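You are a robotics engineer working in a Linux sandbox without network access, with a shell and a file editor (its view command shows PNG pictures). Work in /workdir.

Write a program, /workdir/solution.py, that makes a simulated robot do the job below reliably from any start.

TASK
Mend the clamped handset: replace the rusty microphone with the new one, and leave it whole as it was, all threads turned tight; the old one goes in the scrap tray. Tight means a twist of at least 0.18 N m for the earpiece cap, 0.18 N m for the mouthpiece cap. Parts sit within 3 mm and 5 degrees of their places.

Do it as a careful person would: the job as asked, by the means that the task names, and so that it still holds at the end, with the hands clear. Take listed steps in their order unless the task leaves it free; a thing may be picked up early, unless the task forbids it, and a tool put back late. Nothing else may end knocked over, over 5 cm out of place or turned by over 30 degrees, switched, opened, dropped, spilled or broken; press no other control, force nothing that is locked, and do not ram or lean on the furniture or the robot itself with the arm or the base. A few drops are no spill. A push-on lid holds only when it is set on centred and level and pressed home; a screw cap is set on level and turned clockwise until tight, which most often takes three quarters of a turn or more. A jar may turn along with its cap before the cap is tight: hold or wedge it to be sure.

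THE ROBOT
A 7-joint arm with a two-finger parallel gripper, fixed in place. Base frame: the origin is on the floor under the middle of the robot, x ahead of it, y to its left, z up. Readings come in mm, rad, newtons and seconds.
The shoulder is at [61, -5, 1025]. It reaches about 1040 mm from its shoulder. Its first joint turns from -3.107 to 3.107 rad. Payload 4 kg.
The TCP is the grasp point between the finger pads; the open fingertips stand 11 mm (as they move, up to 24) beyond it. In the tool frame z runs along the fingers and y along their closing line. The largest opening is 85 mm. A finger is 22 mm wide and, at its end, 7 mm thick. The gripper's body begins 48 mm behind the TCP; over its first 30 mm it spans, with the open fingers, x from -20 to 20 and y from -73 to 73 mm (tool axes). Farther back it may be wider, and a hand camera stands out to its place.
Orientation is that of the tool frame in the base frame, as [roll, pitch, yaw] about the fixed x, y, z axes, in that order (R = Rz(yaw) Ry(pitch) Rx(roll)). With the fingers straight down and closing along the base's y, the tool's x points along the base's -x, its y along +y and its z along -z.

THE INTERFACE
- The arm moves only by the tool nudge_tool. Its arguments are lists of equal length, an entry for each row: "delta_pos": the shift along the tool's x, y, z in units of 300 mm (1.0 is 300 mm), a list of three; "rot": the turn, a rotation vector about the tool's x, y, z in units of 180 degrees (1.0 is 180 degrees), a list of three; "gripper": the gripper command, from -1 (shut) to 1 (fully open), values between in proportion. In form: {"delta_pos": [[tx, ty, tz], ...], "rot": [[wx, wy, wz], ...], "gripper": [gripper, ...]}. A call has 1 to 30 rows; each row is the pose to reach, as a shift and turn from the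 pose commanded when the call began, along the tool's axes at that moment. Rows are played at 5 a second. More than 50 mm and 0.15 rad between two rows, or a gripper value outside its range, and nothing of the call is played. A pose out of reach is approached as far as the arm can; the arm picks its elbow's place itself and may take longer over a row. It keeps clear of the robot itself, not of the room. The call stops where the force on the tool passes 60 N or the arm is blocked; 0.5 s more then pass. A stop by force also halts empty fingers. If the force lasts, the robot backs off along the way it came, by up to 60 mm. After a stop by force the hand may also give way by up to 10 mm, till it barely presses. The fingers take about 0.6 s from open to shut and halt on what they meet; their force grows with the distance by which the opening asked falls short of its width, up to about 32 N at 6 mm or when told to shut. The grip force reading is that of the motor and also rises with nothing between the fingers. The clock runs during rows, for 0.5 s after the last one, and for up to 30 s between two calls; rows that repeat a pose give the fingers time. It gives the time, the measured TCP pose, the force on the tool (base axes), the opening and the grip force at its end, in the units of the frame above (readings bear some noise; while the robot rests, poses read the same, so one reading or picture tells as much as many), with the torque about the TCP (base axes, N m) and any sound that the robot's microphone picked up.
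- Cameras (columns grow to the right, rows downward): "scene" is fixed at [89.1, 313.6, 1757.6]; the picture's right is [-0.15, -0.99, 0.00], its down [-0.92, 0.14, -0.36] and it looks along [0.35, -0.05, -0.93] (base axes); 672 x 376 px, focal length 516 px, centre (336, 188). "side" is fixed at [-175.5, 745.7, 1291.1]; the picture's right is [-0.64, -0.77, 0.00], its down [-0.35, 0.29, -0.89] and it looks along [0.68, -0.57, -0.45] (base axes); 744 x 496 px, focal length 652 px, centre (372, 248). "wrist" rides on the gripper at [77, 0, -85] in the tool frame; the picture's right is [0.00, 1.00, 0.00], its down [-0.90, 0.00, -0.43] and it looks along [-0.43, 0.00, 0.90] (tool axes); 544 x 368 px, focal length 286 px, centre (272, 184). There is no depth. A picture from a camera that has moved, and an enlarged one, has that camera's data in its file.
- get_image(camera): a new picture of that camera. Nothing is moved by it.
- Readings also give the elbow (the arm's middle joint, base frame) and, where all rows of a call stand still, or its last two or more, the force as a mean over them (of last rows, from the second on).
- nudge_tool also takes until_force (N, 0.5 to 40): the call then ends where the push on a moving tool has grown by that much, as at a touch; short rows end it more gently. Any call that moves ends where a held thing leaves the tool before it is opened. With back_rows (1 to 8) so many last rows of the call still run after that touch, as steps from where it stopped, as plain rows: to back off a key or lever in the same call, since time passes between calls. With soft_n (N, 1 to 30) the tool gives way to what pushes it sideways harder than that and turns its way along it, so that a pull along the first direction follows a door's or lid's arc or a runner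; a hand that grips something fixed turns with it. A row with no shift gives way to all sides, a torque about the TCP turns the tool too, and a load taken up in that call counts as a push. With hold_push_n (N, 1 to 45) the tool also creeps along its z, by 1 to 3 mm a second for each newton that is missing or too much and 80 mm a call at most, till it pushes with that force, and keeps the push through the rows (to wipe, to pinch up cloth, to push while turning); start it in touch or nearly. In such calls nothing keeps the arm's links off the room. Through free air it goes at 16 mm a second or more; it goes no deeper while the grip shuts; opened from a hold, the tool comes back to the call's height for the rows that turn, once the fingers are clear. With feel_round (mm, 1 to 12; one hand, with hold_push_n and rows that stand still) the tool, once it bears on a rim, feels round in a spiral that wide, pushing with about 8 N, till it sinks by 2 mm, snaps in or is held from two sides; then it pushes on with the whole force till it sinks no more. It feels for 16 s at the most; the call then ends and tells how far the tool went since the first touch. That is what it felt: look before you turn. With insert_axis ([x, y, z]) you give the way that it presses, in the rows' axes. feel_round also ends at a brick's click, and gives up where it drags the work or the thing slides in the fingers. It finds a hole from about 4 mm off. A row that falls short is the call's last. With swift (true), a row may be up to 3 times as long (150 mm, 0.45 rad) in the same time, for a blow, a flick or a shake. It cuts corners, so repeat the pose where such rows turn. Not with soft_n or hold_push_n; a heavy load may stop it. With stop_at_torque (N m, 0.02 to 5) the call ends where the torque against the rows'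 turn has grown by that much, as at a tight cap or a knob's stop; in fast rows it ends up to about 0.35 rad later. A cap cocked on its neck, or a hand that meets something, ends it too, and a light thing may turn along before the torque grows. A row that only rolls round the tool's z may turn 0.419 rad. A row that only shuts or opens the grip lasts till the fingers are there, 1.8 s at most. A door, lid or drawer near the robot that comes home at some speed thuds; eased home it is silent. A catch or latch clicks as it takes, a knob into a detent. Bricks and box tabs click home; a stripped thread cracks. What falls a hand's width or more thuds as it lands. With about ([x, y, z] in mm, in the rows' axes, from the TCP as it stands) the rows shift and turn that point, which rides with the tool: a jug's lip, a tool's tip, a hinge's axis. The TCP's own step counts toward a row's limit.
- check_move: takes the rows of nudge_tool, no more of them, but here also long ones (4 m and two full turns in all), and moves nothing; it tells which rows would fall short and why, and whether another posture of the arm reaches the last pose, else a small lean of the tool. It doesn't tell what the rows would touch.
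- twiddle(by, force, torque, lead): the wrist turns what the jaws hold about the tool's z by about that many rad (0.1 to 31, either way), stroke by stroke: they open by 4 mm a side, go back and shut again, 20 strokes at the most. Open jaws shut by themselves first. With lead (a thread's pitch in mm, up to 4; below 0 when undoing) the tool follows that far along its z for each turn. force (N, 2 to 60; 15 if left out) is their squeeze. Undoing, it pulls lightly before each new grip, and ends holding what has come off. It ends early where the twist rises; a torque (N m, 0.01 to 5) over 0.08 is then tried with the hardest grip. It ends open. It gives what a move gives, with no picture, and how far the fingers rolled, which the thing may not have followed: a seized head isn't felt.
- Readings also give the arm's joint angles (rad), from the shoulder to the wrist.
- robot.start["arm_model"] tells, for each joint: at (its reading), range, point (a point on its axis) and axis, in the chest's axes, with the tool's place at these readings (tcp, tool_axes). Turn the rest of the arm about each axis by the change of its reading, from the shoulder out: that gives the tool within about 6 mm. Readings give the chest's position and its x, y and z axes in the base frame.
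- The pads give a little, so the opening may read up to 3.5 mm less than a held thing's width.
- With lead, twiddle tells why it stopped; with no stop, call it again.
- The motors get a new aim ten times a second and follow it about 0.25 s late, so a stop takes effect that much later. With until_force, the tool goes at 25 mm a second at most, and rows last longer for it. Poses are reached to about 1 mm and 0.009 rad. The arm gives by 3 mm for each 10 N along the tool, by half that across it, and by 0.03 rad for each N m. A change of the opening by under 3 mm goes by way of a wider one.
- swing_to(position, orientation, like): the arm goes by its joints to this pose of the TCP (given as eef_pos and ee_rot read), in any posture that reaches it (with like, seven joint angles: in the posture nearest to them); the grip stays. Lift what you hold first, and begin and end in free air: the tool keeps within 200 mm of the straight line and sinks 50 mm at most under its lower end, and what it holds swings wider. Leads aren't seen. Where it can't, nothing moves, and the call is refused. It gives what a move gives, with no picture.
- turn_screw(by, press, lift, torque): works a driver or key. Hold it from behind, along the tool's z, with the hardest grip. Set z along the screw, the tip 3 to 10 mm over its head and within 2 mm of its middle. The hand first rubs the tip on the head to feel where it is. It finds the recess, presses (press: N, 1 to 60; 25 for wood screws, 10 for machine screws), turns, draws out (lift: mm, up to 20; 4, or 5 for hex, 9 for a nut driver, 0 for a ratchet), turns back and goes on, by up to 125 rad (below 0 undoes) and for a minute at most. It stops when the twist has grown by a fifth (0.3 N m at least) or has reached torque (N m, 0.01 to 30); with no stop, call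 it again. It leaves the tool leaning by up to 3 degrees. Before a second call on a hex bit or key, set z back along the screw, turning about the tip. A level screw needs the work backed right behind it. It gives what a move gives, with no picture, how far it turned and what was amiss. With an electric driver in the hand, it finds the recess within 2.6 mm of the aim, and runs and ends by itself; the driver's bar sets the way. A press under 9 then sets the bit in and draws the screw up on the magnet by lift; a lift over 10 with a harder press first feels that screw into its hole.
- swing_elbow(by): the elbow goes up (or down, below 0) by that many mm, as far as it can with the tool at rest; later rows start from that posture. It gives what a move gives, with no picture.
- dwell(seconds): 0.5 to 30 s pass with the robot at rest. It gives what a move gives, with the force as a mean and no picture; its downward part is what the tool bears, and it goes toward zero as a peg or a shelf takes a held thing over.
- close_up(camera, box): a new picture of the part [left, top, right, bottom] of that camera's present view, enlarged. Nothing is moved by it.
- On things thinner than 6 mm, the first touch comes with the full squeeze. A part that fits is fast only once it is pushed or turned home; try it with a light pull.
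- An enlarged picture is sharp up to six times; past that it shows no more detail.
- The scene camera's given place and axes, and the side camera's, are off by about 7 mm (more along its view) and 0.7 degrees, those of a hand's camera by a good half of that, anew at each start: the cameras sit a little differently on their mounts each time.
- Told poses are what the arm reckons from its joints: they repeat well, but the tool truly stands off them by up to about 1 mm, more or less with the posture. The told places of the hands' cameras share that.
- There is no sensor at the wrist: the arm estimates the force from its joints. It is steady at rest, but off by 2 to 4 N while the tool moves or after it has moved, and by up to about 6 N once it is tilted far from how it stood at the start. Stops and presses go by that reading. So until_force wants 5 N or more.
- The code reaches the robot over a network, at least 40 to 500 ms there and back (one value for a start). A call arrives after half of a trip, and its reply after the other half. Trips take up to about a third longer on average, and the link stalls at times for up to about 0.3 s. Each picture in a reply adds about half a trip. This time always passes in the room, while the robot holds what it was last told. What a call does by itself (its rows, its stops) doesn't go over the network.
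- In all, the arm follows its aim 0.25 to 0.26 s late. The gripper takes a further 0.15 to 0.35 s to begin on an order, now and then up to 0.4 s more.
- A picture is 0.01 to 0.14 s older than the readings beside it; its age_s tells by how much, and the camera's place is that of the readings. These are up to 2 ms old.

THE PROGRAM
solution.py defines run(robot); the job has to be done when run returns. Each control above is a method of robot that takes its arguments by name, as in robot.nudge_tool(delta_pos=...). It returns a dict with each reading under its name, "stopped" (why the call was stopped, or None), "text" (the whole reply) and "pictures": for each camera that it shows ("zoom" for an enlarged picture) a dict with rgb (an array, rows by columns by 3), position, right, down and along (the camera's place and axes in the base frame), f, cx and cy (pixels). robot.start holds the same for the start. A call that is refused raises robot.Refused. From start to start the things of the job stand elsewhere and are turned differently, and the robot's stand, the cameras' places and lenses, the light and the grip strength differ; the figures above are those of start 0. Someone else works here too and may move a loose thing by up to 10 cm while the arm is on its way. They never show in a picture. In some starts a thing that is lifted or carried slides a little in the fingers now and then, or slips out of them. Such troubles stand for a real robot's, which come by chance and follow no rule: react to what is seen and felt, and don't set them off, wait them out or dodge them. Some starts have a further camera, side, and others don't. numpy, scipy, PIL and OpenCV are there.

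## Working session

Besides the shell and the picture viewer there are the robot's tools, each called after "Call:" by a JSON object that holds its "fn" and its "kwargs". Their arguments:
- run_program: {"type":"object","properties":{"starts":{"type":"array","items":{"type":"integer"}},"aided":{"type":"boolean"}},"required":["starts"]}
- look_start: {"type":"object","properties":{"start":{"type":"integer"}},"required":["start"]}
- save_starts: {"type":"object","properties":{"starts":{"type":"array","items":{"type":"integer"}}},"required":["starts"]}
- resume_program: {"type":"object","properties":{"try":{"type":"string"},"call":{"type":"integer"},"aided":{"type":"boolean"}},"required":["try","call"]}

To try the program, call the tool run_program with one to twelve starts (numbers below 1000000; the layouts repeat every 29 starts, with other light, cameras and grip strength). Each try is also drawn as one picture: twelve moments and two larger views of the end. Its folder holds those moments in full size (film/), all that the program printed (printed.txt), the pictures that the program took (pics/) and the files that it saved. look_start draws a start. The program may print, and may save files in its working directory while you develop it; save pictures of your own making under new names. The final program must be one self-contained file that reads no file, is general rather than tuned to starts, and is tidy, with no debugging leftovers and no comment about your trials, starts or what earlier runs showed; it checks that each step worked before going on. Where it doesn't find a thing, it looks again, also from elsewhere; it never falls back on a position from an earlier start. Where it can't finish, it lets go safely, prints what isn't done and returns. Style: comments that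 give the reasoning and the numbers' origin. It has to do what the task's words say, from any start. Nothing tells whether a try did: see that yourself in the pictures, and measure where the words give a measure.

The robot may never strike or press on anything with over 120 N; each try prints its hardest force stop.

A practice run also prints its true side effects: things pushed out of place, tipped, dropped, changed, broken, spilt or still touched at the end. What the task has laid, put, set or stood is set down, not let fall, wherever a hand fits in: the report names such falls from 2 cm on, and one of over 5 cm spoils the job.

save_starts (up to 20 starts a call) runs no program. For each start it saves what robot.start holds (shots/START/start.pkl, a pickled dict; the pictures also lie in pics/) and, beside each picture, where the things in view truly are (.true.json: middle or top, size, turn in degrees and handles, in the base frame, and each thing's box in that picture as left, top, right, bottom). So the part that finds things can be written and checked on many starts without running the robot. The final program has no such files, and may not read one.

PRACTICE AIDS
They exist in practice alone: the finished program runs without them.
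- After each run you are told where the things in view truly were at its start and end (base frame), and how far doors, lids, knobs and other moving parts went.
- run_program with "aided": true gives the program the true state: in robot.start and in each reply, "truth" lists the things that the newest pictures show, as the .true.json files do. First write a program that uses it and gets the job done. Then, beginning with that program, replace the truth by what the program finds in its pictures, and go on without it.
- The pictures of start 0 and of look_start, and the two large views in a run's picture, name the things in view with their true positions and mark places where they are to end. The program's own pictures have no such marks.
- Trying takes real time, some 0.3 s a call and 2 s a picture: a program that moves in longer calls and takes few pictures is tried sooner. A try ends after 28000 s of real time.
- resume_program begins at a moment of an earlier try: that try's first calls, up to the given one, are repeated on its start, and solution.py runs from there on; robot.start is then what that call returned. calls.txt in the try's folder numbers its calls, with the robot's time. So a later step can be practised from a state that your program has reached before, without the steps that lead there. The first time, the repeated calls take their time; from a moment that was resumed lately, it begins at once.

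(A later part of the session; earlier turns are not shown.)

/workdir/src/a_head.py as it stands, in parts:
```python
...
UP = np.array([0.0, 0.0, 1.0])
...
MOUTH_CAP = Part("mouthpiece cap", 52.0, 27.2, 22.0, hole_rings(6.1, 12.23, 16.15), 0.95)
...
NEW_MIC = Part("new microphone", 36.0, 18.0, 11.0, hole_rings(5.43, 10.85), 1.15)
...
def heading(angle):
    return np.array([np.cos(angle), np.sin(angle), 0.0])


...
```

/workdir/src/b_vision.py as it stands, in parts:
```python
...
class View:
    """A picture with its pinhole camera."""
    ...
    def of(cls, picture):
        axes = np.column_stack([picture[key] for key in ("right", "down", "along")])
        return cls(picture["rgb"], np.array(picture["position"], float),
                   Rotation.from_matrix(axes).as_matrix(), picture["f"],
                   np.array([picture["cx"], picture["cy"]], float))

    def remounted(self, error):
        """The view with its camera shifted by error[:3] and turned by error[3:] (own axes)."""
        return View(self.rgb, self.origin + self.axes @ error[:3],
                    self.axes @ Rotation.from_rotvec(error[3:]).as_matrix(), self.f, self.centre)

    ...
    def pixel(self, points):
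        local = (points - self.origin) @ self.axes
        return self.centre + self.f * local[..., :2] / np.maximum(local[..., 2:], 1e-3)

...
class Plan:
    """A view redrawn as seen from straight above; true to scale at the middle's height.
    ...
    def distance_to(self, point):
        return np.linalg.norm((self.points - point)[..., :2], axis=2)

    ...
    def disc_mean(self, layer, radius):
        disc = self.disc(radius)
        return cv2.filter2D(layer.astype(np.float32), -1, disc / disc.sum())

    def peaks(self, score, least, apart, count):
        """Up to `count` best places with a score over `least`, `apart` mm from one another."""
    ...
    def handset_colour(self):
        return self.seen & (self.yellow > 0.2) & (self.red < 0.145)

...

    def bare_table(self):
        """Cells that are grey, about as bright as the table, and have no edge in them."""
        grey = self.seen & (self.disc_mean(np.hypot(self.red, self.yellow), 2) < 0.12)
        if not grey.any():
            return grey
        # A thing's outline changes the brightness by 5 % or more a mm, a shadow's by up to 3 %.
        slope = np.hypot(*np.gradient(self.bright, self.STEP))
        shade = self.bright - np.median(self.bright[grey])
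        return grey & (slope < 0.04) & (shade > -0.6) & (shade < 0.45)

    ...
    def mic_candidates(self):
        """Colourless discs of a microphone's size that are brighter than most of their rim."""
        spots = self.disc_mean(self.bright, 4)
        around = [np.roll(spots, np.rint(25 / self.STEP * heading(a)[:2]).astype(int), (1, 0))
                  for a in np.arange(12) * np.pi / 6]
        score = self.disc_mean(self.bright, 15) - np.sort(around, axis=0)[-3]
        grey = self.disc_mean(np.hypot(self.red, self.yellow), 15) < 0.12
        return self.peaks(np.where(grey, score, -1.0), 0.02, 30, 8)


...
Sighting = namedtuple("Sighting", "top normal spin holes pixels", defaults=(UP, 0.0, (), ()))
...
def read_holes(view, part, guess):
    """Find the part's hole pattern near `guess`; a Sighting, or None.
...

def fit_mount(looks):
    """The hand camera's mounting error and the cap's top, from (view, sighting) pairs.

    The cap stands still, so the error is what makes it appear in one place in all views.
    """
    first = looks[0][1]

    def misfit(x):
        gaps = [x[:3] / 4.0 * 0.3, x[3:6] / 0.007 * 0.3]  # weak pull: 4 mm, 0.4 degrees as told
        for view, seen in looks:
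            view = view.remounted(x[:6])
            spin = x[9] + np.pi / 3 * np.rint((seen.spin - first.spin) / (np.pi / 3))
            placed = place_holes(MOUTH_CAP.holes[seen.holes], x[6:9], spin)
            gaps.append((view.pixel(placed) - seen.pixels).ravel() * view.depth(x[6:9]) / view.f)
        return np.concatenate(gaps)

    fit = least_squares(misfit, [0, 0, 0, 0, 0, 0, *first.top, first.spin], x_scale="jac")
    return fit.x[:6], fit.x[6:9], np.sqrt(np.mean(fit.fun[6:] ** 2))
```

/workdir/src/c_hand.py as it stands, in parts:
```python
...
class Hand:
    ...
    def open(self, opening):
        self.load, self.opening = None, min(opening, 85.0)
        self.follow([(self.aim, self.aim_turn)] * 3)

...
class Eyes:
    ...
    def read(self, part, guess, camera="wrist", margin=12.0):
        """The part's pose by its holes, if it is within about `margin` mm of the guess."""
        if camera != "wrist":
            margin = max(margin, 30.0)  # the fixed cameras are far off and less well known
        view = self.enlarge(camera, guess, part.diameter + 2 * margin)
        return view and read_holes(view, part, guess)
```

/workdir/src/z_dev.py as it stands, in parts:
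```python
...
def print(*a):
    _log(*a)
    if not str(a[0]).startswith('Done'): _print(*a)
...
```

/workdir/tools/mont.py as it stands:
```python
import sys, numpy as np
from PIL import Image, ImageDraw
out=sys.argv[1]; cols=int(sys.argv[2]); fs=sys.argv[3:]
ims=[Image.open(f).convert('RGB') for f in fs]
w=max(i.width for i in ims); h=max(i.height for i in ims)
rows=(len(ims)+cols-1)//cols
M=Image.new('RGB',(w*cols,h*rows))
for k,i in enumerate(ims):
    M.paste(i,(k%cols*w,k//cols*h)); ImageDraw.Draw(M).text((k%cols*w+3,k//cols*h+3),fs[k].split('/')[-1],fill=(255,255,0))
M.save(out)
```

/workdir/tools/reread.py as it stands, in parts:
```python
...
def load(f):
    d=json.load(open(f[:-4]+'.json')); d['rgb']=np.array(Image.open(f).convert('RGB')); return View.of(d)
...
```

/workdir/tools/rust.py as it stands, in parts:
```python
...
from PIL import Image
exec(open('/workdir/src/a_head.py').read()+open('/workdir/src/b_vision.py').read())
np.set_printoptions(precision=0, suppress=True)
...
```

```bash
cd /workdir; echo ==12; awk '/pick_up:rusty/{f=1} /locate:new/{f=0} f' runs/015_start12/log.txt | cut -c1-150 | tail -22; echo ==13; awk '/> locate:new/{f=1} /> lower/{f=0} f' runs/015_start13/log.txt | cut -c1-150 | grep -v close_up | head -50; echo ==21;  awk '/Done: seat/{f=1} /> lower/{f=0} f' runs/015_start21/log.txt | cut -c1-150 | grep -v close_up| head -40
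```

```text
==12
      TRUE rusty microphone [548.0, 273.0, 802.0] -45.0 0
   #66 nudge t167.7 p[546.8, 272.5, 841.1] y0.873 w35.6 g22.0 Fz-1.0 Tz-0.23 j7 0.274 {'until_force': 6.0}  
      TRUE rusty microphone [547.0, 272.0, 818.0] -45.0 0
  < pick_up:rusty True
   #67 nudge t170.5 p[279.0, 268.4, 866.0] y0.873 w35.6 g22.1 Fz0.9 Tz0.09 j7 -0.108   
      TRUE rusty microphone [279.0, 268.0, 839.0] -48.0 0
   #68 get_image {'camera': 'wrist'}
      TRUE rusty microphone [280.0, 269.0, 838.0] -48.0 0
   #69 nudge t173.0 p[303.5, 297.2, 866.4] y0.873 w0.0 g17.4 Fz1.7 Tz-0.25 j7 -0.115  stopped in row 3: the held thing left the tool; the commanded po
      TRUE rusty microphone [297.0, 338.0, 753.0] 132.0 180
      TRUE scrap tray [300.0, 303.0, 755.0] -38.0 0
the rusty microphone slipped out of the fingers; looking for it
   #70 nudge t174.4 p[303.4, 297.2, 867.0] y0.873 w0.0 g17.3 Fz1.1 Tz-0.27 j7 -0.108   
   #71 nudge t176.7 p[303.3, 297.1, 866.8] y0.873 w85.3 g0.1 Fz1.1 Tz-0.22 j7 -0.108   
  > locate:rusty
   #72 nudge t180.9 p[302.6, 297.2, 866.3] y2.344 w85.3 g0.1 Fz2.0 Tz-0.1 j7 1.148   
  > find_rust
   #73 get_image {'camera': 'wrist'}
  < find_rust [298.56 337.48 761.78]
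  < locate:rusty [298.56 337.48 761.78]
   #74 get_image {'camera': 'wrist'}
Done: put the rusty microphone in the scrap tray
==13
  > locate:new
   #71 nudge t168.6 p[406.0, 339.3, 867.2] y2.26 w50.5 g0.0 Fz1.1 Tz-0.01 j7 1.253   
      read new microphone [406.72 340.15 758.28] -> (array([406.43, 339.98, 757.86]), array([0.2 , 0.13]), -1.4, 19)
  < locate:new [406.43 339.98 757.86]
   #73 get_image {'camera': 'wrist'}
  > pick_up:new
   #74 nudge t171.5 p[405.8, 339.4, 790.6] y2.262 w58.3 g0.1 Fz0.8 Tz0.22 j7 1.204   
      TRUE new microphone [443.0, 299.0, 749.0] 54.0 0
      TRUE new microphone [451.0, 291.0, 749.0] 54.0 0
      read new microphone [406.43 339.98 757.86] -> None
   #76 nudge t173.7 p[406.7, 339.2, 791.3] y1.761 w58.3 g0.0 Fz1.1 Tz0.06 j7 0.817   
      read new microphone [406.43 339.98 757.86] -> None
  < pick_up:new False
  > locate:new
   #78 nudge t175.6 p[405.4, 338.9, 867.2] y1.763 w58.3 g0.1 Fz0.8 Tz0.06 j7 0.841   
      read new microphone [406.43 339.98 757.86] -> None
   #80 nudge t177.8 p[405.6, 339.5, 866.3] y1.262 w58.3 g0.0 Fz1.6 Tz0.14 j7 0.442   
      read new microphone [406.43 339.98 757.86] -> None
  > search:new
   #82 get_image {'camera': 'wrist'}
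      read new microphone [450.43 293.98 757.41] -> (array([450.22, 291.3 , 757.92]), array([ 0.  , -0.15]), -6.1, 19)
  < search:new None
   #84 nudge t182.2 p[449.0, 290.5, 866.1] y2.14 w58.3 g0.1 Fz0.6 Tz0.1 j7 1.309   
      read new microphone [450.22 291.3  757.92] -> (array([450.27, 290.74, 757.89]), array([0.16, 0.06]), -6.1, 19)
  < locate:new [450.27 290.74 757.89]
   #86 get_image {'camera': 'wrist'}
  > pick_up:new
   #87 nudge t185.4 p[449.3, 289.6, 790.7] y2.667 w58.3 g0.0 Fz1.5 Tz0.04 j7 1.707   
      read new microphone [450.27 290.74 757.89] -> (array([450.41, 290.92, 757.64]), array([0.22, 0.14]), -6.1, 19)
   #89 nudge t187.5 p[449.8, 289.8, 772.1] y2.665 w58.3 g0.1 Fz1.2 Tz0.05 j7 1.693 {'until_force': 6.0}  
   #90 nudge t188.7 p[449.8, 289.6, 770.0] y2.665 w58.3 g0.1 Fz0.2 Tz0.15 j7 1.691   
   #91 nudge t189.8 p[450.1, 291.0, 769.3] y2.665 w58.3 g0.2 Fz0.1 Tz0.05 j7 1.689   
   #92 nudge t191.8 p[450.2, 291.0, 769.5] y2.665 w35.6 g37.7 Fz0.3 Tz0.04 j7 1.689   
      TRUE new microphone [450.0, 291.0, 749.0] 54.0 0
  < pick_up:new True
   #93 nudge t194.1 p[581.9, 377.2, 867.3] y2.665 w35.6 g37.8 Fz-0.2 Tz0.11 j7 1.864   
      TRUE new microphone [582.0, 377.0, 847.0] 54.0 0
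  > locate:new
   #104 nudge t206.4 p[582.9, 377.8, 865.8] y2.665 w50.5 g0.2 Fz1.0 Tz-0.02 j7 1.868   
      read new microphone [583.35 378.1  811.45] -> (array([583.31, 378.27, 810.48]), array([0.12, 0.13]), -6.1, 19)
  < locate:new [583.31 378.27 810.48]
Done: seat the new microphone
  > locate:mouthpiece
   #106 nudge t208.7 p[507.2, 272.4, 866.0] y2.585 w50.5 g0.1 Fz-0.3 Tz-0.01 j7 1.784   
      read mouthpiece cap [507.87 273.01 766.95] -> (array([507.57, 273.23, 767.17]), array([0.18, 0.17]), -22.7, 37)
  < locate:mouthpiece [507.57 273.23 767.17]
   #108 get_image {'camera': 'wrist'}
  > pick_up:mouthpiece
   #109 nudge t212.1 p[507.5, 272.5, 797.4] y2.934 w74.5 g0.0 Fz1.1 Tz0.03 j7 2.03   
      read mouthpiece cap [507.57 273.23 767.17] -> (array([507.92, 273.15, 766.95]), array([0.19, 0.19]), -22.7, 37)
==21
Done: seat the new microphone
  > locate:mouthpiece
   #97 nudge t182.3 p[229.9, 358.4, 867.6] y2.568 w49.6 g0.0 Fz-0.2 Tz0.02 j7 1.192   
      read mouthpiece cap [230.58 359.63 767.93] -> (array([230.96, 359.86, 767.73]), array([0.19, 0.01]), 17.2, 37)
  < locate:mouthpiece [230.96 359.86 767.73]
   #99 get_image {'camera': 'wrist'}
  > pick_up:mouthpiece
   #100 nudge t184.8 p[229.8, 358.2, 798.7] y2.74 w74.8 g0.0 Fz-0.5 Tz0.13 j7 1.25   
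      TRUE mouthpiece cap [168.0, 344.0, 754.0] 24.0 0
      read mouthpiece cap [230.96 359.86 767.73] -> None
   #102 nudge t186.5 p[230.6, 359.1, 798.7] y2.246 w74.8 g0.0 Fz-0.7 Tz-0.04 j7 0.885   
      read mouthpiece cap [230.96 359.86 767.73] -> None
  < pick_up:mouthpiece False
  > locate:mouthpiece
   #104 nudge t188.0 p[230.4, 359.0, 867.7] y2.246 w74.8 g0.0 Fz-0.4 Tz0.07 j7 0.951   
      read mouthpiece cap [230.96 359.86 767.73] -> None
   #106 nudge t189.7 p[230.6, 358.6, 867.4] y1.743 w74.8 g0.1 Fz-2.0 Tz0.14 j7 0.534   
      read mouthpiece cap [230.96 359.86 767.73] -> None
  > search:mouthpiece
   #108 get_image {'camera': 'wrist'}
      read mouthpiece cap [400.96 359.86 767.19] -> None
      read mouthpiece cap [170.96 349.86 767.19] -> (array([168.12, 344.77, 767.87]), array([-0.02, -0.17]), 23.6, 37)
  < search:mouthpiece None
   #111 nudge t193.3 p[167.2, 343.2, 867.4] y2.69 w74.8 g0.0 Fz-0.5 Tz0.06 j7 1.203   
      read mouthpiece cap [168.12 344.77 767.87] -> (array([167.8 , 344.08, 767.85]), array([0.17, 0.07]), 23.5, 37)
  < locate:mouthpiece [167.8  344.08 767.85]
   #113 get_image {'camera': 'wrist'}
  > pick_up:mouthpiece
   #114 nudge t195.8 p[166.8, 343.1, 799.3] y-3.07 w74.8 g0.0 Fz-0.3 Tz0.05 j7 1.501   
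      read mouthpiece cap [167.8  344.08 767.85] -> (array([167.89, 344.  , 767.89]), array([0.13, 0.01]), 23.6, 37)
   #116 nudge t198.1 p[167.3, 343.0, 769.1] y-3.07 w74.8 g0.1 Fz0.2 Tz0.18 j7 1.466 {'until_force': 6.0}  
   #117 nudge t199.0 p[167.2, 342.6, 767.1] y-3.07 w74.8 g0.0 Fz-0.4 Tz0.04 j7 1.461   
   #118 nudge t200.0 p[168.3, 343.2, 767.1] y-3.07 w74.8 g0.1 Fz0.3 Tz0.08 j7 1.464   
   #119 nudge t200.9 p[167.6, 344.2, 767.0] y-3.07 w74.8 g0.1 Fz-0.8 Tz0.18 j7 1.463   
   #120 nudge t202.7 p[167.6, 344.2, 767.0] y-3.07 w52.1 g20.7 Fz0.3 Tz0.3 j7 1.463   
  < pick_up:mouthpiece True
   #121 nudge t205.7 p[477.6, 272.5, 866.7] y2.613 w52.1 g21.1 Fz-0.2 Tz0.03 j7 1.843   
      TRUE mouthpiece cap [478.0, 272.0, 854.0] -11.0 0
```

```bash
cd /workdir && for s in 10 11 12 13; do ls runs/014_start$s/pics | grep wrist.png | tail -9 | tr '\n' ' '; echo; done; f() { ls runs/014_start$1/pics/*wrist.png | tail -8 | head -2; }; python3 tools/mont.py /tmp/m.png 2 $(f 10) $(f 11) $(f 12) $(f 13)
```

```text
029_wrist.png 055_wrist.png 077_wrist.png 090_wrist.png 100_wrist.png 110_wrist.png 123_wrist.png 133_wrist.png 145_wrist.png 
033_wrist.png 059_wrist.png 077_wrist.png 087_wrist.png 094_wrist.png 104_wrist.png 114_wrist.png 122_wrist.png 130_wrist.png 
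127_wrist.png 145_wrist.png 174_wrist.png 193_wrist.png 211_wrist.png 230_wrist.png 249_wrist.png 267_wrist.png 286_wrist.png 
099_wrist.png 117_wrist.png 139_wrist.png 158_wrist.png 176_wrist.png 195_wrist.png 214_wrist.png 232_wrist.png 251_wrist.png 
```

View /tmp/m.png

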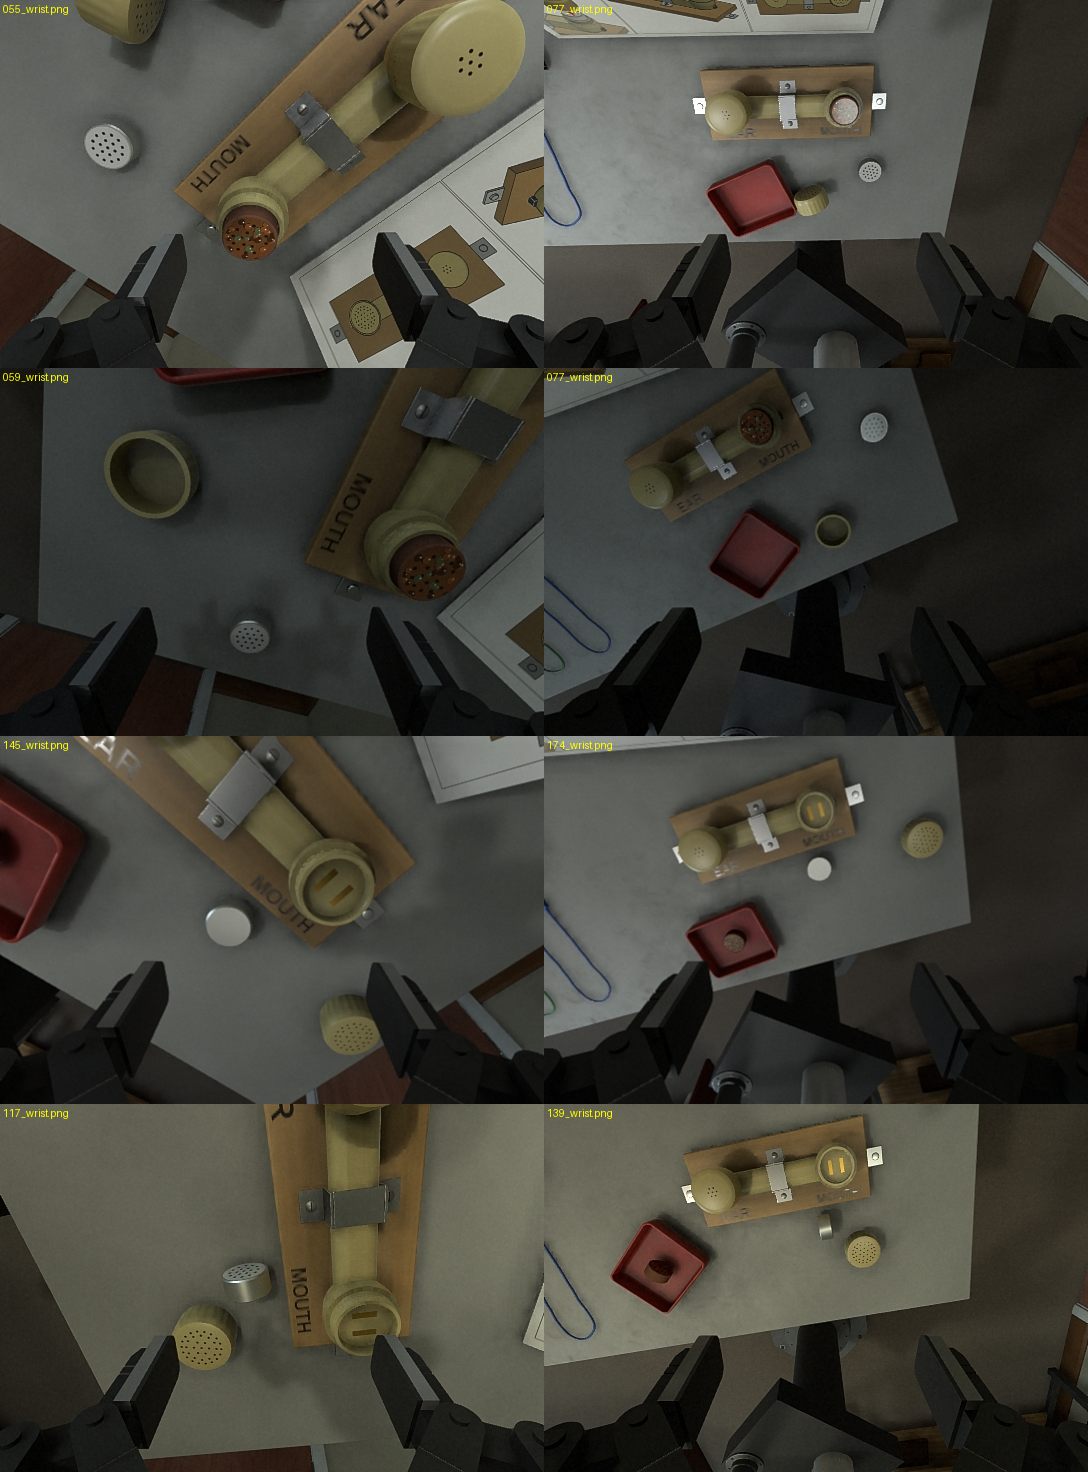

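```bash
cd /workdir && python3 - <<'E'
p='src/b_vision.py'; s=open(p).read()
new='''def outline(part, axis, toward):
    """Points on the visible edges of a part, from its middle, and the edges' directions.

    `toward` points to the camera.
    """
    across = np.cross(axis, toward) / np.linalg.norm(np.cross(axis, toward))
    angles = (np.arange(20)[:, None] + 0.5) * np.pi / 10
    spokes = np.cos(angles) * across + np.sin(angles) * np.cross(across, axis)
    near_face = np.copysign(1.0, axis @ toward) * axis
    # The whole near rim, the front half of the far one, and the side's two contours.
    spokes = np.concatenate([spokes, spokes[:10], [across] * 4, [-across] * 4])
    levels = np.array([1.0] * 20 + [-1.0] * 10 + [-0.75, -0.25, 0.25, 0.75] * 2)[:, None]
    return (spokes * part.diameter / 2 + levels * near_face * part.height / 2,
            np.where(np.abs(levels) == 1, np.cross(axis, spokes), axis))


def fit_outline(view, part, places):
    """At which of these places, flat or on its side, a part's outline lies best on edges.

    Returns the share of the outline that does, the place, and the part's axis.
    """
    rows, columns = np.gradient(np.log(cv2.GaussianBlur(view.rgb + 4.0, (0, 0), 1.0)), axis=(0, 1))
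    # Squared as a complex number, a slope keeps its direction but loses its sign. Slopes
    # under 5 % a pixel are grain or shadow; steeper ones all count alike.
    edges = ((columns + 1j * rows) ** 2).sum(2)
    edges = np.pad(edges / (np.abs(edges) + 0.05 ** 2) * view.clear, 1)
    best = 0.0, None, None
    for patch in np.unique(places // 30, axis=0):  # in a patch, the outline is much the same
        near = places[(places // 30 == patch).all(1)]
        for axis in [UP] + [heading(a) for a in np.radians(range(0, 180, 10))]:
            middles = near + (part.height if axis is UP else part.diameter) / 2 * UP
            points, along = outline(part, axis, view.origin - middles[0])
            tangents = (view.pixel(middles[0] + points + along)
                        - view.pixel(middles[0] + points)) @ [1, 1j]
            pixels = (view.pixel(middles[:, None] + points) + 1).astype(int)
            found = edges[pixels[..., 1].clip(0, len(edges) - 1),
                          pixels[..., 0].clip(0, edges.shape[1] - 1)]
            shares = -(found * tangents.conj() ** 2 / np.abs(tangents)).real.sum(1)
            shares /= np.abs(tangents).sum()
            if shares.max() > best[0]:
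                best = shares.max(), near[shares.argmax()], axis
    return best


def fit_mount(looks):'''
s=s.replace('def fit_mount(looks):',new)
open(p,'w').write(s)
E
cat > tools/outl.py <<'E'
import sys, glob, json, time, numpy as np
from PIL import Image
exec(open('/workdir/src/a_head.py').read()+open('/workdir/src/b_vision.py').read())
np.set_printoptions(precision=1, suppress=True)
cases=[('014_start10',MOUTH_CAP,(303,308),(442,378)),('014_start11',MOUTH_CAP,(512,141),(619,272)),('014_start12',NEW_MIC,(477,229),(548,272)),('014_start13',NEW_MIC,(509,341),(583,378))]
tiles=[]
for run,part,xy,mouth in cases:
    print(run)
    for f in sorted(glob.glob('runs/'+run+'/pics/*_wrist.png'))[-8:]:
        d=json.load(open(f[:-4]+'.json')); d['rgb']=np.array(Image.open(f).convert('RGB'))
        v=View.of(d)
        c=np.array([*xy,740.])
        pl=Plan(v,c,250)
        near=pl.distance_to(c)<20
        t=time.time()
        s,p,a=fit_outline(v,part,pl.points[near])
        m=np.array([*mouth,740.]); ax=heading(3*np.pi/4); off=pl.points-m
        dist=np.linalg.norm(off-(off@ax).clip(0,150)[...,None]*ax,axis=2)
        if part is MOUTH_CAP: gate=pl.disc_mean(pl.handset_colour(),14)>0.3
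        else: gate=(pl.disc_mean(np.hypot(pl.red,pl.yellow),8)<0.15)&(pl.disc_mean(~pl.bare_table()&pl.seen,20)>0.25)&(pl.disc_mean(pl.bare_table(),45)>0.25)
        gate&=(dist>50)&(pl.distance_to(c)>40)
        s2,p2,a2=fit_outline(v,part,pl.points[gate]) if gate.any() else (0,None,None)
        print('  ',f[-13:-10],'h',int(v.origin[2]-740),round(s,2),None if p is None else (p-c)[:2],a,'| other',gate.sum(),round(s2,2),p2,a2,round(time.time()-t,1))
        im=cv2.resize(v.rgb,None,fx=3,fy=3)
        if p is not None:
            mid=p+(part.height if a is UP else part.diameter)/2*UP
            for q in v.pixel(mid+outline(part,a,v.origin-mid)[0])*3: cv2.circle(im,tuple(int(x) for x in q),1,(255,0,255),-1)
        u=(v.pixel(c+12*UP)*3).astype(int); im=np.pad(im,((500,500),(500,500),(0,0)))
        tile=im[max(0,u[1]+420):u[1]+580,max(0,u[0]+420):u[0]+580]
        tiles.append(tile if tile.shape==(160,160,3) else np.zeros((160,160,3),np.uint8))
Image.fromarray(np.vstack([np.hstack(tiles[i:i+8]) for i in range(0,32,8)])).save('/tmp/m.png')
E
python3 tools/outl.py
```

```text
014_start10
   055 h 210 0.25 [8. 8.] [0.5 0.9 0. ] | other 689 0.43 [515. 552. 740.] [-0.6  0.8  0. ] 0.2
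   077 h 424 0.63 [ 4. -6.] [0.3 0.9 0. ] | other 136 0.37 [475. 514. 740.] [0.6 0.8 0. ] 0.1
   090 h 423 0.66 [ 0. -6.] [0.3 0.9 0. ] | other 0 0 None None 0.1
   100 h 422 0.63 [6. 0.] [0.3 0.9 0. ] | other 253 0.24 [541. 468. 740.] [0.9 0.3 0. ] 0.2
   110 h 423 0.69 [  4. -12.] [0.3 0.9 0. ] | other 1493 0.53 [135. 268. 740.] [0.2 1.  0. ] 0.3
   123 h 431 0.6 [ 8. -2.] [0.3 0.9 0. ] | other 778 0.35 [471. 506. 740.] [0.6 0.8 0. ] 0.2
   133 h 422 0.56 [0. 4.] [0.5 0.9 0. ] | other 529 0.34 [329. 254. 740.] [0.9 0.5 0. ] 0.2
   145 h 423 0.63 [  0. -14.] [0.5 0.9 0. ] | other 547 0.49 [323. 420. 740.] [0.8 0.6 0. ] 0.2
014_start11
   059 h 211 0.71 [ 0. -4.] [0. 0. 1.] | other 190 0.17 [490. 107. 740.] [0.8 0.6 0. ] 0.1
   077 h 424 0.84 [2. 2.] [0. 0. 1.] | other 0 0 None None 0.1
   087 h 424 0.91 [4. 2.] [0. 0. 1.] | other 0 0 None None 0.1
   094 h 424 0.79 [2. 2.] [0. 0. 1.] | other 177 0.2 [494. 105. 740.] [0.6 0.8 0. ] 0.1
   104 h 424 0.79 [2. 2.] [0. 0. 1.] | other 141 0.27 [650.  -5. 740.] [-0.6  0.8  0. ] 0.2
   114 h 436 0.81 [-2.  2.] [0. 0. 1.] | other 317 0.75 [708. 363. 740.] [0.8 0.6 0. ] 0.2
   122 h 424 0.75 [ 8. -6.] [0. 0. 1.] | other 532 0.27 [534.  99. 740.] [0. 0. 1.] 0.2
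   130 h 425 0.77 [-2.  2.] [0. 0. 1.] | other 360 0.41 [496. 205. 740.] [1.  0.2 0. ] 0.2
014_start12
   145 h 211 0.71 [-2.  6.] [0. 0. 1.] | other 7525 0.64 [633. 153. 740.] [0.9 0.5 0. ] 1.0
   174 h 424 0.92 [0. 6.] [0. 0. 1.] | other 9960 0.55 [263. 199. 740.] [-0.3  0.9  0. ] 1.3
   193 h 424 0.96 [2. 4.] [0. 0. 1.] | other 4603 0.54 [233. 177. 740.] [-0.3  0.9  0. ] 0.7
   211 h 424 0.77 [-4.  8.] [0. 0. 1.] | other 9280 0.63 [357.  75. 740.] [-1.   0.2  0. ] 1.2
   230 h 424 0.79 [6. 4.] [0. 0. 1.] | other 6695 0.55 [387.  73. 740.] [0. 1. 0.] 1.0
   249 h 429 0.74 [2. 8.] [0. 0. 1.] | other 13532 0.66 [301. 433. 740.] [0.2 1.  0. ] 1.3
   267 h 424 0.5 [-12.  10.] [0. 0. 1.] | other 7494 0.64 [317. 227. 740.] [0.9 0.3 0. ] 0.9
   286 h 424 0.64 [10.  0.] [0. 0. 1.] | other 7379 0.65 [407.  93. 740.] [0.8 0.6 0. ] 0.8
014_start13
   117 h 212 0.5 [6. 4.] [-0.6  0.8  0. ] | other 6729 0.64 [485. 193. 740.] [1.  0.2 0. ] 0.7
   139 h 425 0.58 [12. -2.] [0. 0. 1.] | other 8847 0.55 [317. 275. 740.] [-0.5  0.9  0. ] 0.9
   158 h 425 0.56 [-2. -2.] [-0.8  0.6  0. ] | other 5800 0.46 [261. 233. 740.] [-0.5  0.9  0. ] 0.6
   176 h 425 0.51 [0. 0.] [-0.8  0.6  0. ] | other 5248 0.53 [259. 333. 740.] [-0.9  0.3  0. ] 0.8
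   195 h 425 0.6 [ 12. -14.] [0. 0. 1.] | other 7179 0.65 [317. 271. 740.] [0.3 0.9 0. ] 0.9
   214 h 442 0.57 [16.  0.] [0. 0. 1.] | other 9817 0.59 [375. 221. 740.] [-0.6  0.8  0. ] 1.3
   232 h 425 0.66 [0. 2.] [-0.9  0.5  0. ] | other 6178 0.67 [273. 375. 740.] [0.9 0.3 0. ] 0.9
   251 h 425 0.44 [ -2. -14.] [-0.9  0.5  0. ] | other 6399 0.67 [375. 209. 740.] [0.8 0.6 0. ] 0.9
```

View /tmp/m.png

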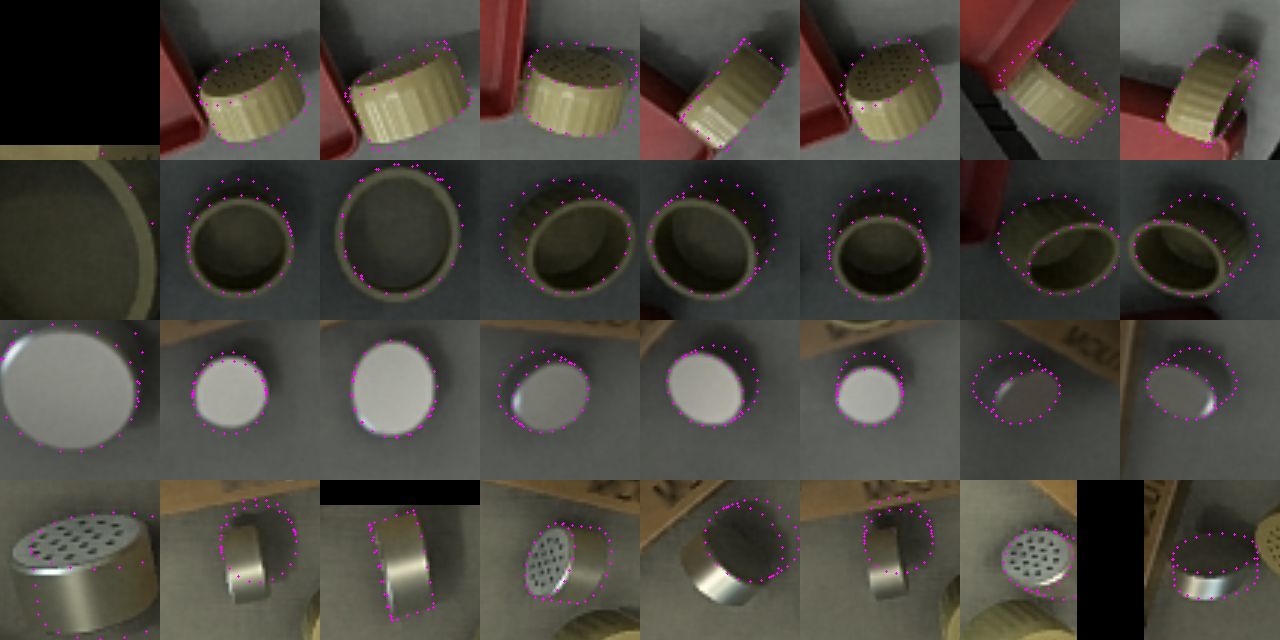

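```bash
cd /workdir && python3 - <<'E'
p='src/b_vision.py'; s=open(p).read()
old=s[s.index('def fit_outline('):s.index('def fit_mount(')]
new='''def outline_shares(view, part, places, axes):
    """For each place and axis, the share of a part's outline that lies on the picture's edges."""
    rows, columns = np.gradient(np.log(cv2.GaussianBlur(view.rgb + 4.0, (0, 0), 1.0)), axis=(0, 1))
    # Squared as a complex number, a slope keeps its direction but loses its sign. Slopes
    # under 5 % a pixel are grain or shadow; steeper ones all count alike.
    edges = ((columns + 1j * rows) ** 2).sum(2)
    edges = np.pad(edges / (np.abs(edges) + 0.05 ** 2) * view.clear, 1)
    shares = np.zeros((len(places), len(axes)))
    for patch in np.unique(places // 30, axis=0):  # in a patch, the outline is much the same
        near = (places // 30 == patch).all(1)
        for index, axis in enumerate(axes):
            middles = places[near] + (part.height if axis[2] else part.diameter) / 2 * UP
            points, along = outline(part, axis, view.origin - middles[0])
            tangents = (view.pixel(middles[0] + points + along)
                        - view.pixel(middles[0] + points)) @ [1, 1j]
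            weights, senses = np.abs(tangents) / np.abs(tangents).sum(), tangents / tangents.conj()
            pixels = (view.pixel(middles[:, None] + points) + 1).astype(int)
            found = -(edges[pixels[..., 1].clip(0, len(edges) - 1),
                            pixels[..., 0].clip(0, edges.shape[1] - 1)] / senses).real
            share = found @ weights
            # Straight edges, such as the table's, match in one direction only: discount that.
            shares[near, index] = share - np.abs((found - share[:, None]) * senses @ weights)
    return shares


def fit_outline(views, part, places):
    """The place and the axis, upright or level, at which a part's outline best fits all views."""
    axes = [UP] + [heading(angle) for angle in np.radians(range(0, 180, 10))]
    shares = np.mean([outline_shares(view, part, places, axes) for view in views], axis=0)
    place, axis = np.unravel_index(shares.argmax(), shares.shape)
    return shares.max(), places[place], axes[axis]


'''
s=s.replace(old,new)
open(p,'w').write(s)
E
cat > tools/common.py <<'E'
import sys, glob, json, time, numpy as np
from PIL import Image
exec(open('/workdir/src/a_head.py').read()+open('/workdir/src/b_vision.py').read())
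np.set_printoptions(precision=1, suppress=True)
def load(f):
    d=json.load(open(f[:-4]+'.json')); d['rgb']=np.array(Image.open(f).convert('RGB')); return View.of(d)
def mount(run, mouth):
    looks=[]
    top=np.array([*mouth,817.])
    for f in sorted(glob.glob(run+'/pics/*_zoom.png'))[:14]:
        v=load(f)
        if np.linalg.norm(v.origin-top)<230:
            s=read_holes(v,MOUTH_CAP,top)
            if s and len(looks)<6: looks.append((v,s))
    return fit_mount(looks)
E
cat > tools/outl.py <<'E'
exec(open('/workdir/tools/common.py').read())
import itertools
cases=[('014_start10',MOUTH_CAP,(303,308),(442,378)),('014_start11',MOUTH_CAP,(512,141),(619,272)),('014_start12',NEW_MIC,(477,229),(548,272)),('014_start13',NEW_MIC,(509,341),(583,378))]
for run,part,xy,mouth in cases:
    err,top,mis=mount('runs/'+run,mouth); z=top[2]-77.2
    print(run,err[:3],np.degrees(err[3:]),top,mis)
    vs=[load(f).remounted(err) for f in sorted(glob.glob('runs/'+run+'/pics/*_wrist.png'))[-8:]]
    c=np.array([*xy,z]); pl=Plan(vs[1],c,250)
    m=np.array([*mouth,z]); ax=heading(3*np.pi/4); off=pl.points-m
    dist=np.linalg.norm(off-(off@ax).clip(0,150)[...,None]*ax,axis=2)
    if part is MOUTH_CAP: gate=pl.disc_mean(pl.handset_colour(),14)>0.3
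    else: gate=(pl.disc_mean(np.hypot(pl.red,pl.yellow),8)<0.15)&(pl.disc_mean(~pl.bare_table()&pl.seen,20)>0.25)&(pl.disc_mean(pl.bare_table(),45)>0.25)
    gate&=(dist>50); gate|=pl.distance_to(c)<20
    P=pl.points[gate]; near=np.linalg.norm(P-c,axis=1)<25
    axes=[UP]+[heading(a) for a in np.radians(range(0,180,10))]
    S=[outline_shares(v,part,P,axes) for v in vs]
    for combo in [(0,),(1,),(2,),(3,),(4,),(1,2),(3,4),(1,2,3,4),(2,3,4),(0,2,3,4)]:
        s=np.mean([S[i] for i in combo],0); a=np.where(near[:,None],s,-1); b=np.where(near[:,None],-1,s)
        i,j=np.unravel_index(a.argmax(),a.shape); k,l=np.unravel_index(b.argmax(),a.shape)
        print('  ',combo,round(a.max(),2),(P[i]-c)[:2],'flat' if j==0 else (j-1)*10, 'flat %.2f side %.2f'%(a[:,0].max(),a[:,1:].max()),'| other',round(b.max(),2),P[k][:2])
E
python3 tools/outl.py
```

```text
014_start10 [ -3.4  -1.4 -11.9] [-0.2 -0.   0.1] [441.9 378.1 817.6] 0.04684795102713661
   (0,) 0.26 [2. 0.] 60 flat 0.15 side 0.26 | other 0.19 [479. 522.]
   (1,) 0.6 [ 0. -2.] 60 flat 0.40 side 0.60 | other 0.33 [477. 522.]
   (2,) 0.62 [0. 0.] 70 flat 0.33 side 0.62 | other 0.24 [277. 298.]
   (3,) 0.59 [ 4. -2.] 60 flat 0.38 side 0.59 | other 0.23 [301. 282.]
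   (4,) 0.67 [-2. -2.] 70 flat 0.27 side 0.67 | other 0.45 [325. 296.]
   (1, 2) 0.59 [ 0. -2.] 70 flat 0.29 side 0.59 | other 0.16 [477. 522.]
   (3, 4) 0.42 [-2. -2.] 70 flat 0.15 side 0.42 | other 0.21 [325. 296.]
   (1, 2, 3, 4) 0.5 [ 0. -2.] 70 flat 0.17 side 0.50 | other 0.16 [325. 296.]
   (2, 3, 4) 0.48 [ 0. -2.] 70 flat 0.15 side 0.48 | other 0.15 [325. 296.]
   (0, 2, 3, 4) 0.41 [ 0. -2.] 70 flat 0.13 side 0.41 | other 0.11 [325. 296.]
014_start11 [ 5.1 -0.9  6.1] [-0.1 -0.4 -0.2] [619.  272.5 817.2] 0.11774601494035832
   (0,) 0.6 [0. 0.] flat flat 0.60 side 0.36 | other 0.19 [480. 151.]
   (1,) 0.79 [0. 0.] flat flat 0.79 side 0.49 | other 0.26 [538. 139.]
   (2,) 0.85 [0. 2.] flat flat 0.85 side 0.33 | other 0.26 [476. 147.]
   (3,) 0.77 [ 2. -2.] flat flat 0.77 side 0.48 | other 0.24 [476. 147.]
   (4,) 0.69 [0. 0.] flat flat 0.69 side 0.50 | other 0.49 [530. 123.]
   (1, 2) 0.8 [2. 2.] flat flat 0.80 side 0.33 | other 0.19 [538. 141.]
   (3, 4) 0.72 [ 2. -2.] flat flat 0.72 side 0.37 | other 0.22 [528. 121.]
   (1, 2, 3, 4) 0.74 [ 2. -2.] flat flat 0.74 side 0.24 | other 0.09 [528. 121.]
   (2, 3, 4) 0.74 [ 2. -2.] flat flat 0.74 side 0.31 | other 0.14 [528. 119.]
   (0, 2, 3, 4) 0.69 [0. 0.] flat flat 0.69 side 0.24 | other 0.11 [528. 119.]
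014_start12 [ 1.2  2.2 -1.3] [-0.5  0.3 -0. ] [547.8 272.6 817. ] 0.05976129135327956
   (0,) 0.67 [0. 2.] flat flat 0.67 side 0.35 | other 0.53 [383.  77.]
   (1,) 0.83 [-4.  0.] flat flat 0.83 side 0.38 | other 0.53 [563. 215.]
   (2,) 0.94 [-2.  0.] flat flat 0.94 side 0.31 | other 0.48 [229. 173.]
   (3,) 0.72 [-4.  0.] flat flat 0.72 side 0.42 | other 0.38 [227. 225.]
   (4,) 0.75 [0. 2.] flat flat 0.75 side 0.48 | other 0.5 [257.  79.]
   (1, 2) 0.87 [-2.  0.] flat flat 0.87 side 0.28 | other 0.27 [257. 201.]
   (3, 4) 0.61 [-2.  2.] flat flat 0.61 side 0.42 | other 0.24 [255.  79.]
   (1, 2, 3, 4) 0.72 [-2.  0.] flat flat 0.72 side 0.22 | other 0.18 [333. 115.]
   (2, 3, 4) 0.69 [-2.  0.] flat flat 0.69 side 0.25 | other 0.25 [339. 107.]
   (0, 2, 3, 4) 0.67 [-2.  2.] flat flat 0.67 side 0.26 | other 0.2 [339. 107.]
014_start13 [-1.3 -0.2 -4.9] [-0.2 -0.  -0. ] [583.3 378.  817.6] 0.11831717961848051
   (0,) 0.52 [4. 2.] 130 flat 0.34 side 0.52 | other 0.39 [685. 201.]
   (1,) 0.55 [-2. -2.] 140 flat 0.47 side 0.55 | other 0.48 [599. 319.]
   (2,) 0.5 [-2.  0.] 140 flat 0.31 side 0.50 | other 0.33 [375. 209.]
   (3,) 0.46 [ 0. -2.] 140 flat 0.27 side 0.46 | other 0.33 [259. 333.]
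   (4,) 0.56 [ 12. -12.] flat flat 0.56 side 0.53 | other 0.48 [269. 117.]
   (1, 2) 0.47 [-2. -2.] 140 flat 0.33 side 0.47 | other 0.24 [599. 319.]
   (3, 4) 0.45 [-2. -2.] 140 flat 0.28 side 0.45 | other 0.23 [267. 115.]
   (1, 2, 3, 4) 0.46 [-2. -2.] 140 flat 0.19 side 0.46 | other 0.13 [397. 195.]
   (2, 3, 4) 0.43 [-2.  0.] 140 flat 0.21 side 0.43 | other 0.14 [313. 275.]
   (0, 2, 3, 4) 0.38 [0. 0.] 140 flat 0.20 side 0.38 | other 0.11 [479. 105.]
```

```bash
cd /workdir && python3 - <<'E'
p='src/b_vision.py'; s=open(p).read()
old=s[s.index('def fit_outline('):s.index('def fit_mount(')]
new='''def fit_outline(views, part, middle, possible):
    """Find a part that lies holes down or on its side; a Sighting, or None.

    Shadows and other things' edges can pass for it in one view, but not in all. Its `top`
    is given as if it lay flat there. `possible` tells at which points it can lie.
    """
    plans = [Plan(view, middle + part.height / 2 * UP, 300) for view in views]
    counts = sum(plan.seen for plan in plans)
    votes = sum(plan.disc_mean(plan.handset_colour() if part is MOUTH_CAP else
                               plan.grey() & ~plan.bare_table(), 18) > 0.25 for plan in plans)
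    likely = (votes >= np.maximum(2, 0.4 * counts)) & possible(plans[0].points)
    places = plans[0].points[likely] - part.height / 2 * UP
    axes = [-UP] + [heading(angle) for angle in np.radians(range(0, 180, 10))]
    shares = (sum(outline_shares(view, part, places, axes) for view in views)
              / np.maximum(counts[likely], 3)[:, None])
    if shares.max(initial=0.0) < 0.28:  # the part gives 0.35 to 0.8, other things up to 0.2
        return None
    place, axis = np.unravel_index(shares.argmax(), shares.shape)
    return Sighting(places[place] + part.height * UP, axes[axis])


'''
s=s.replace(old,new)
s=s.replace('''    def bare_table(self):
        """Cells that are grey, about as bright as the table, and have no edge in them."""
        grey = self.seen & (self.disc_mean(np.hypot(self.red, self.yellow), 2) < 0.12)
''','''    def grey(self, radius=2):
        return self.seen & (self.disc_mean(np.hypot(self.red, self.yellow), radius) < 0.12)

    def bare_table(self):
        """Cells that are grey, about as bright as the table, and have no edge in them."""
        grey = self.grey()
''')
s=s.replace('''        grey = self.disc_mean(np.hypot(self.red, self.yellow), 15) < 0.12
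        return self.peaks(np.where(grey, score, -1.0), 0.02, 30, 8)
''','''        return self.peaks(np.where(self.grey(15), score, -1.0), 0.02, 30, 8)
''')
open(p,'w').write(s)
E
cat > tools/outl.py <<'E'
exec(open('/workdir/tools/common.py').read())
src=open('/workdir/src/b_vision.py').read().replace("    if shares.max(initial=0.0) < 0.28:","    print('   n',len(places),'best',round(shares.max(initial=0),2),end=' ')\n    if shares.max(initial=0.0) < 0.0:")
exec(src)
cases=[('014_start10',MOUTH_CAP,(303,308),(442,378)),('014_start11',MOUTH_CAP,(512,141),(619,272)),('014_start12',NEW_MIC,(477,229),(548,272)),('014_start13',NEW_MIC,(509,341),(583,378))]
for run,part,xy,mouth in cases:
    err,top,mis=mount('runs/'+run,mouth); z=top[2]-77.2
    vs=[load(f).remounted(err) for f in sorted(glob.glob('runs/'+run+'/pics/*_wrist.png'))[-8:]]
    c=np.array([*xy,z]); m=np.array([*mouth,z]); ax=heading(3*np.pi/4)
    def poss(P):
        off=(P-m)*(1,1,0); return np.linalg.norm(off-(off@ax).clip(0,150)[...,None]*ax,axis=2)>41
    t=time.time(); s=fit_outline(vs,part,c+(30,30,0),poss); print(run,s.top-c,s.normal,round(time.time()-t,1))
    s=fit_outline(vs,part,c+(30,30,0),lambda P:poss(P)&(np.linalg.norm((P-c)[...,:2],axis=2)>30)); print('   other',s and s.top)
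E
python3 tools/outl.py
```

```text
   n 1308 best 0.45 014_start10 [ 0.  -2.  27.2] [0.5 0.9 0. ] 1.5
   n 680 best 0.12    other [587.  498.  767.6]
   n 1268 best 0.66 014_start11 [ 0.   0.  27.2] [-0. -0. -1.] 1.1
   n 559 best 0.1    other [506.  419.  767.2]
   n 23291 best 0.54 014_start12 [ 0.  2. 18.] [-0. -0. -1.] 18.0
   n 22675 best 0.19    other [635.  333.  757.8]
   n 17468 best 0.38 014_start13 [ 0. -2. 18.] [-0.8  0.6  0. ] 13.0
   n 17014 best 0.11    other [271.  111.  758.4]
```

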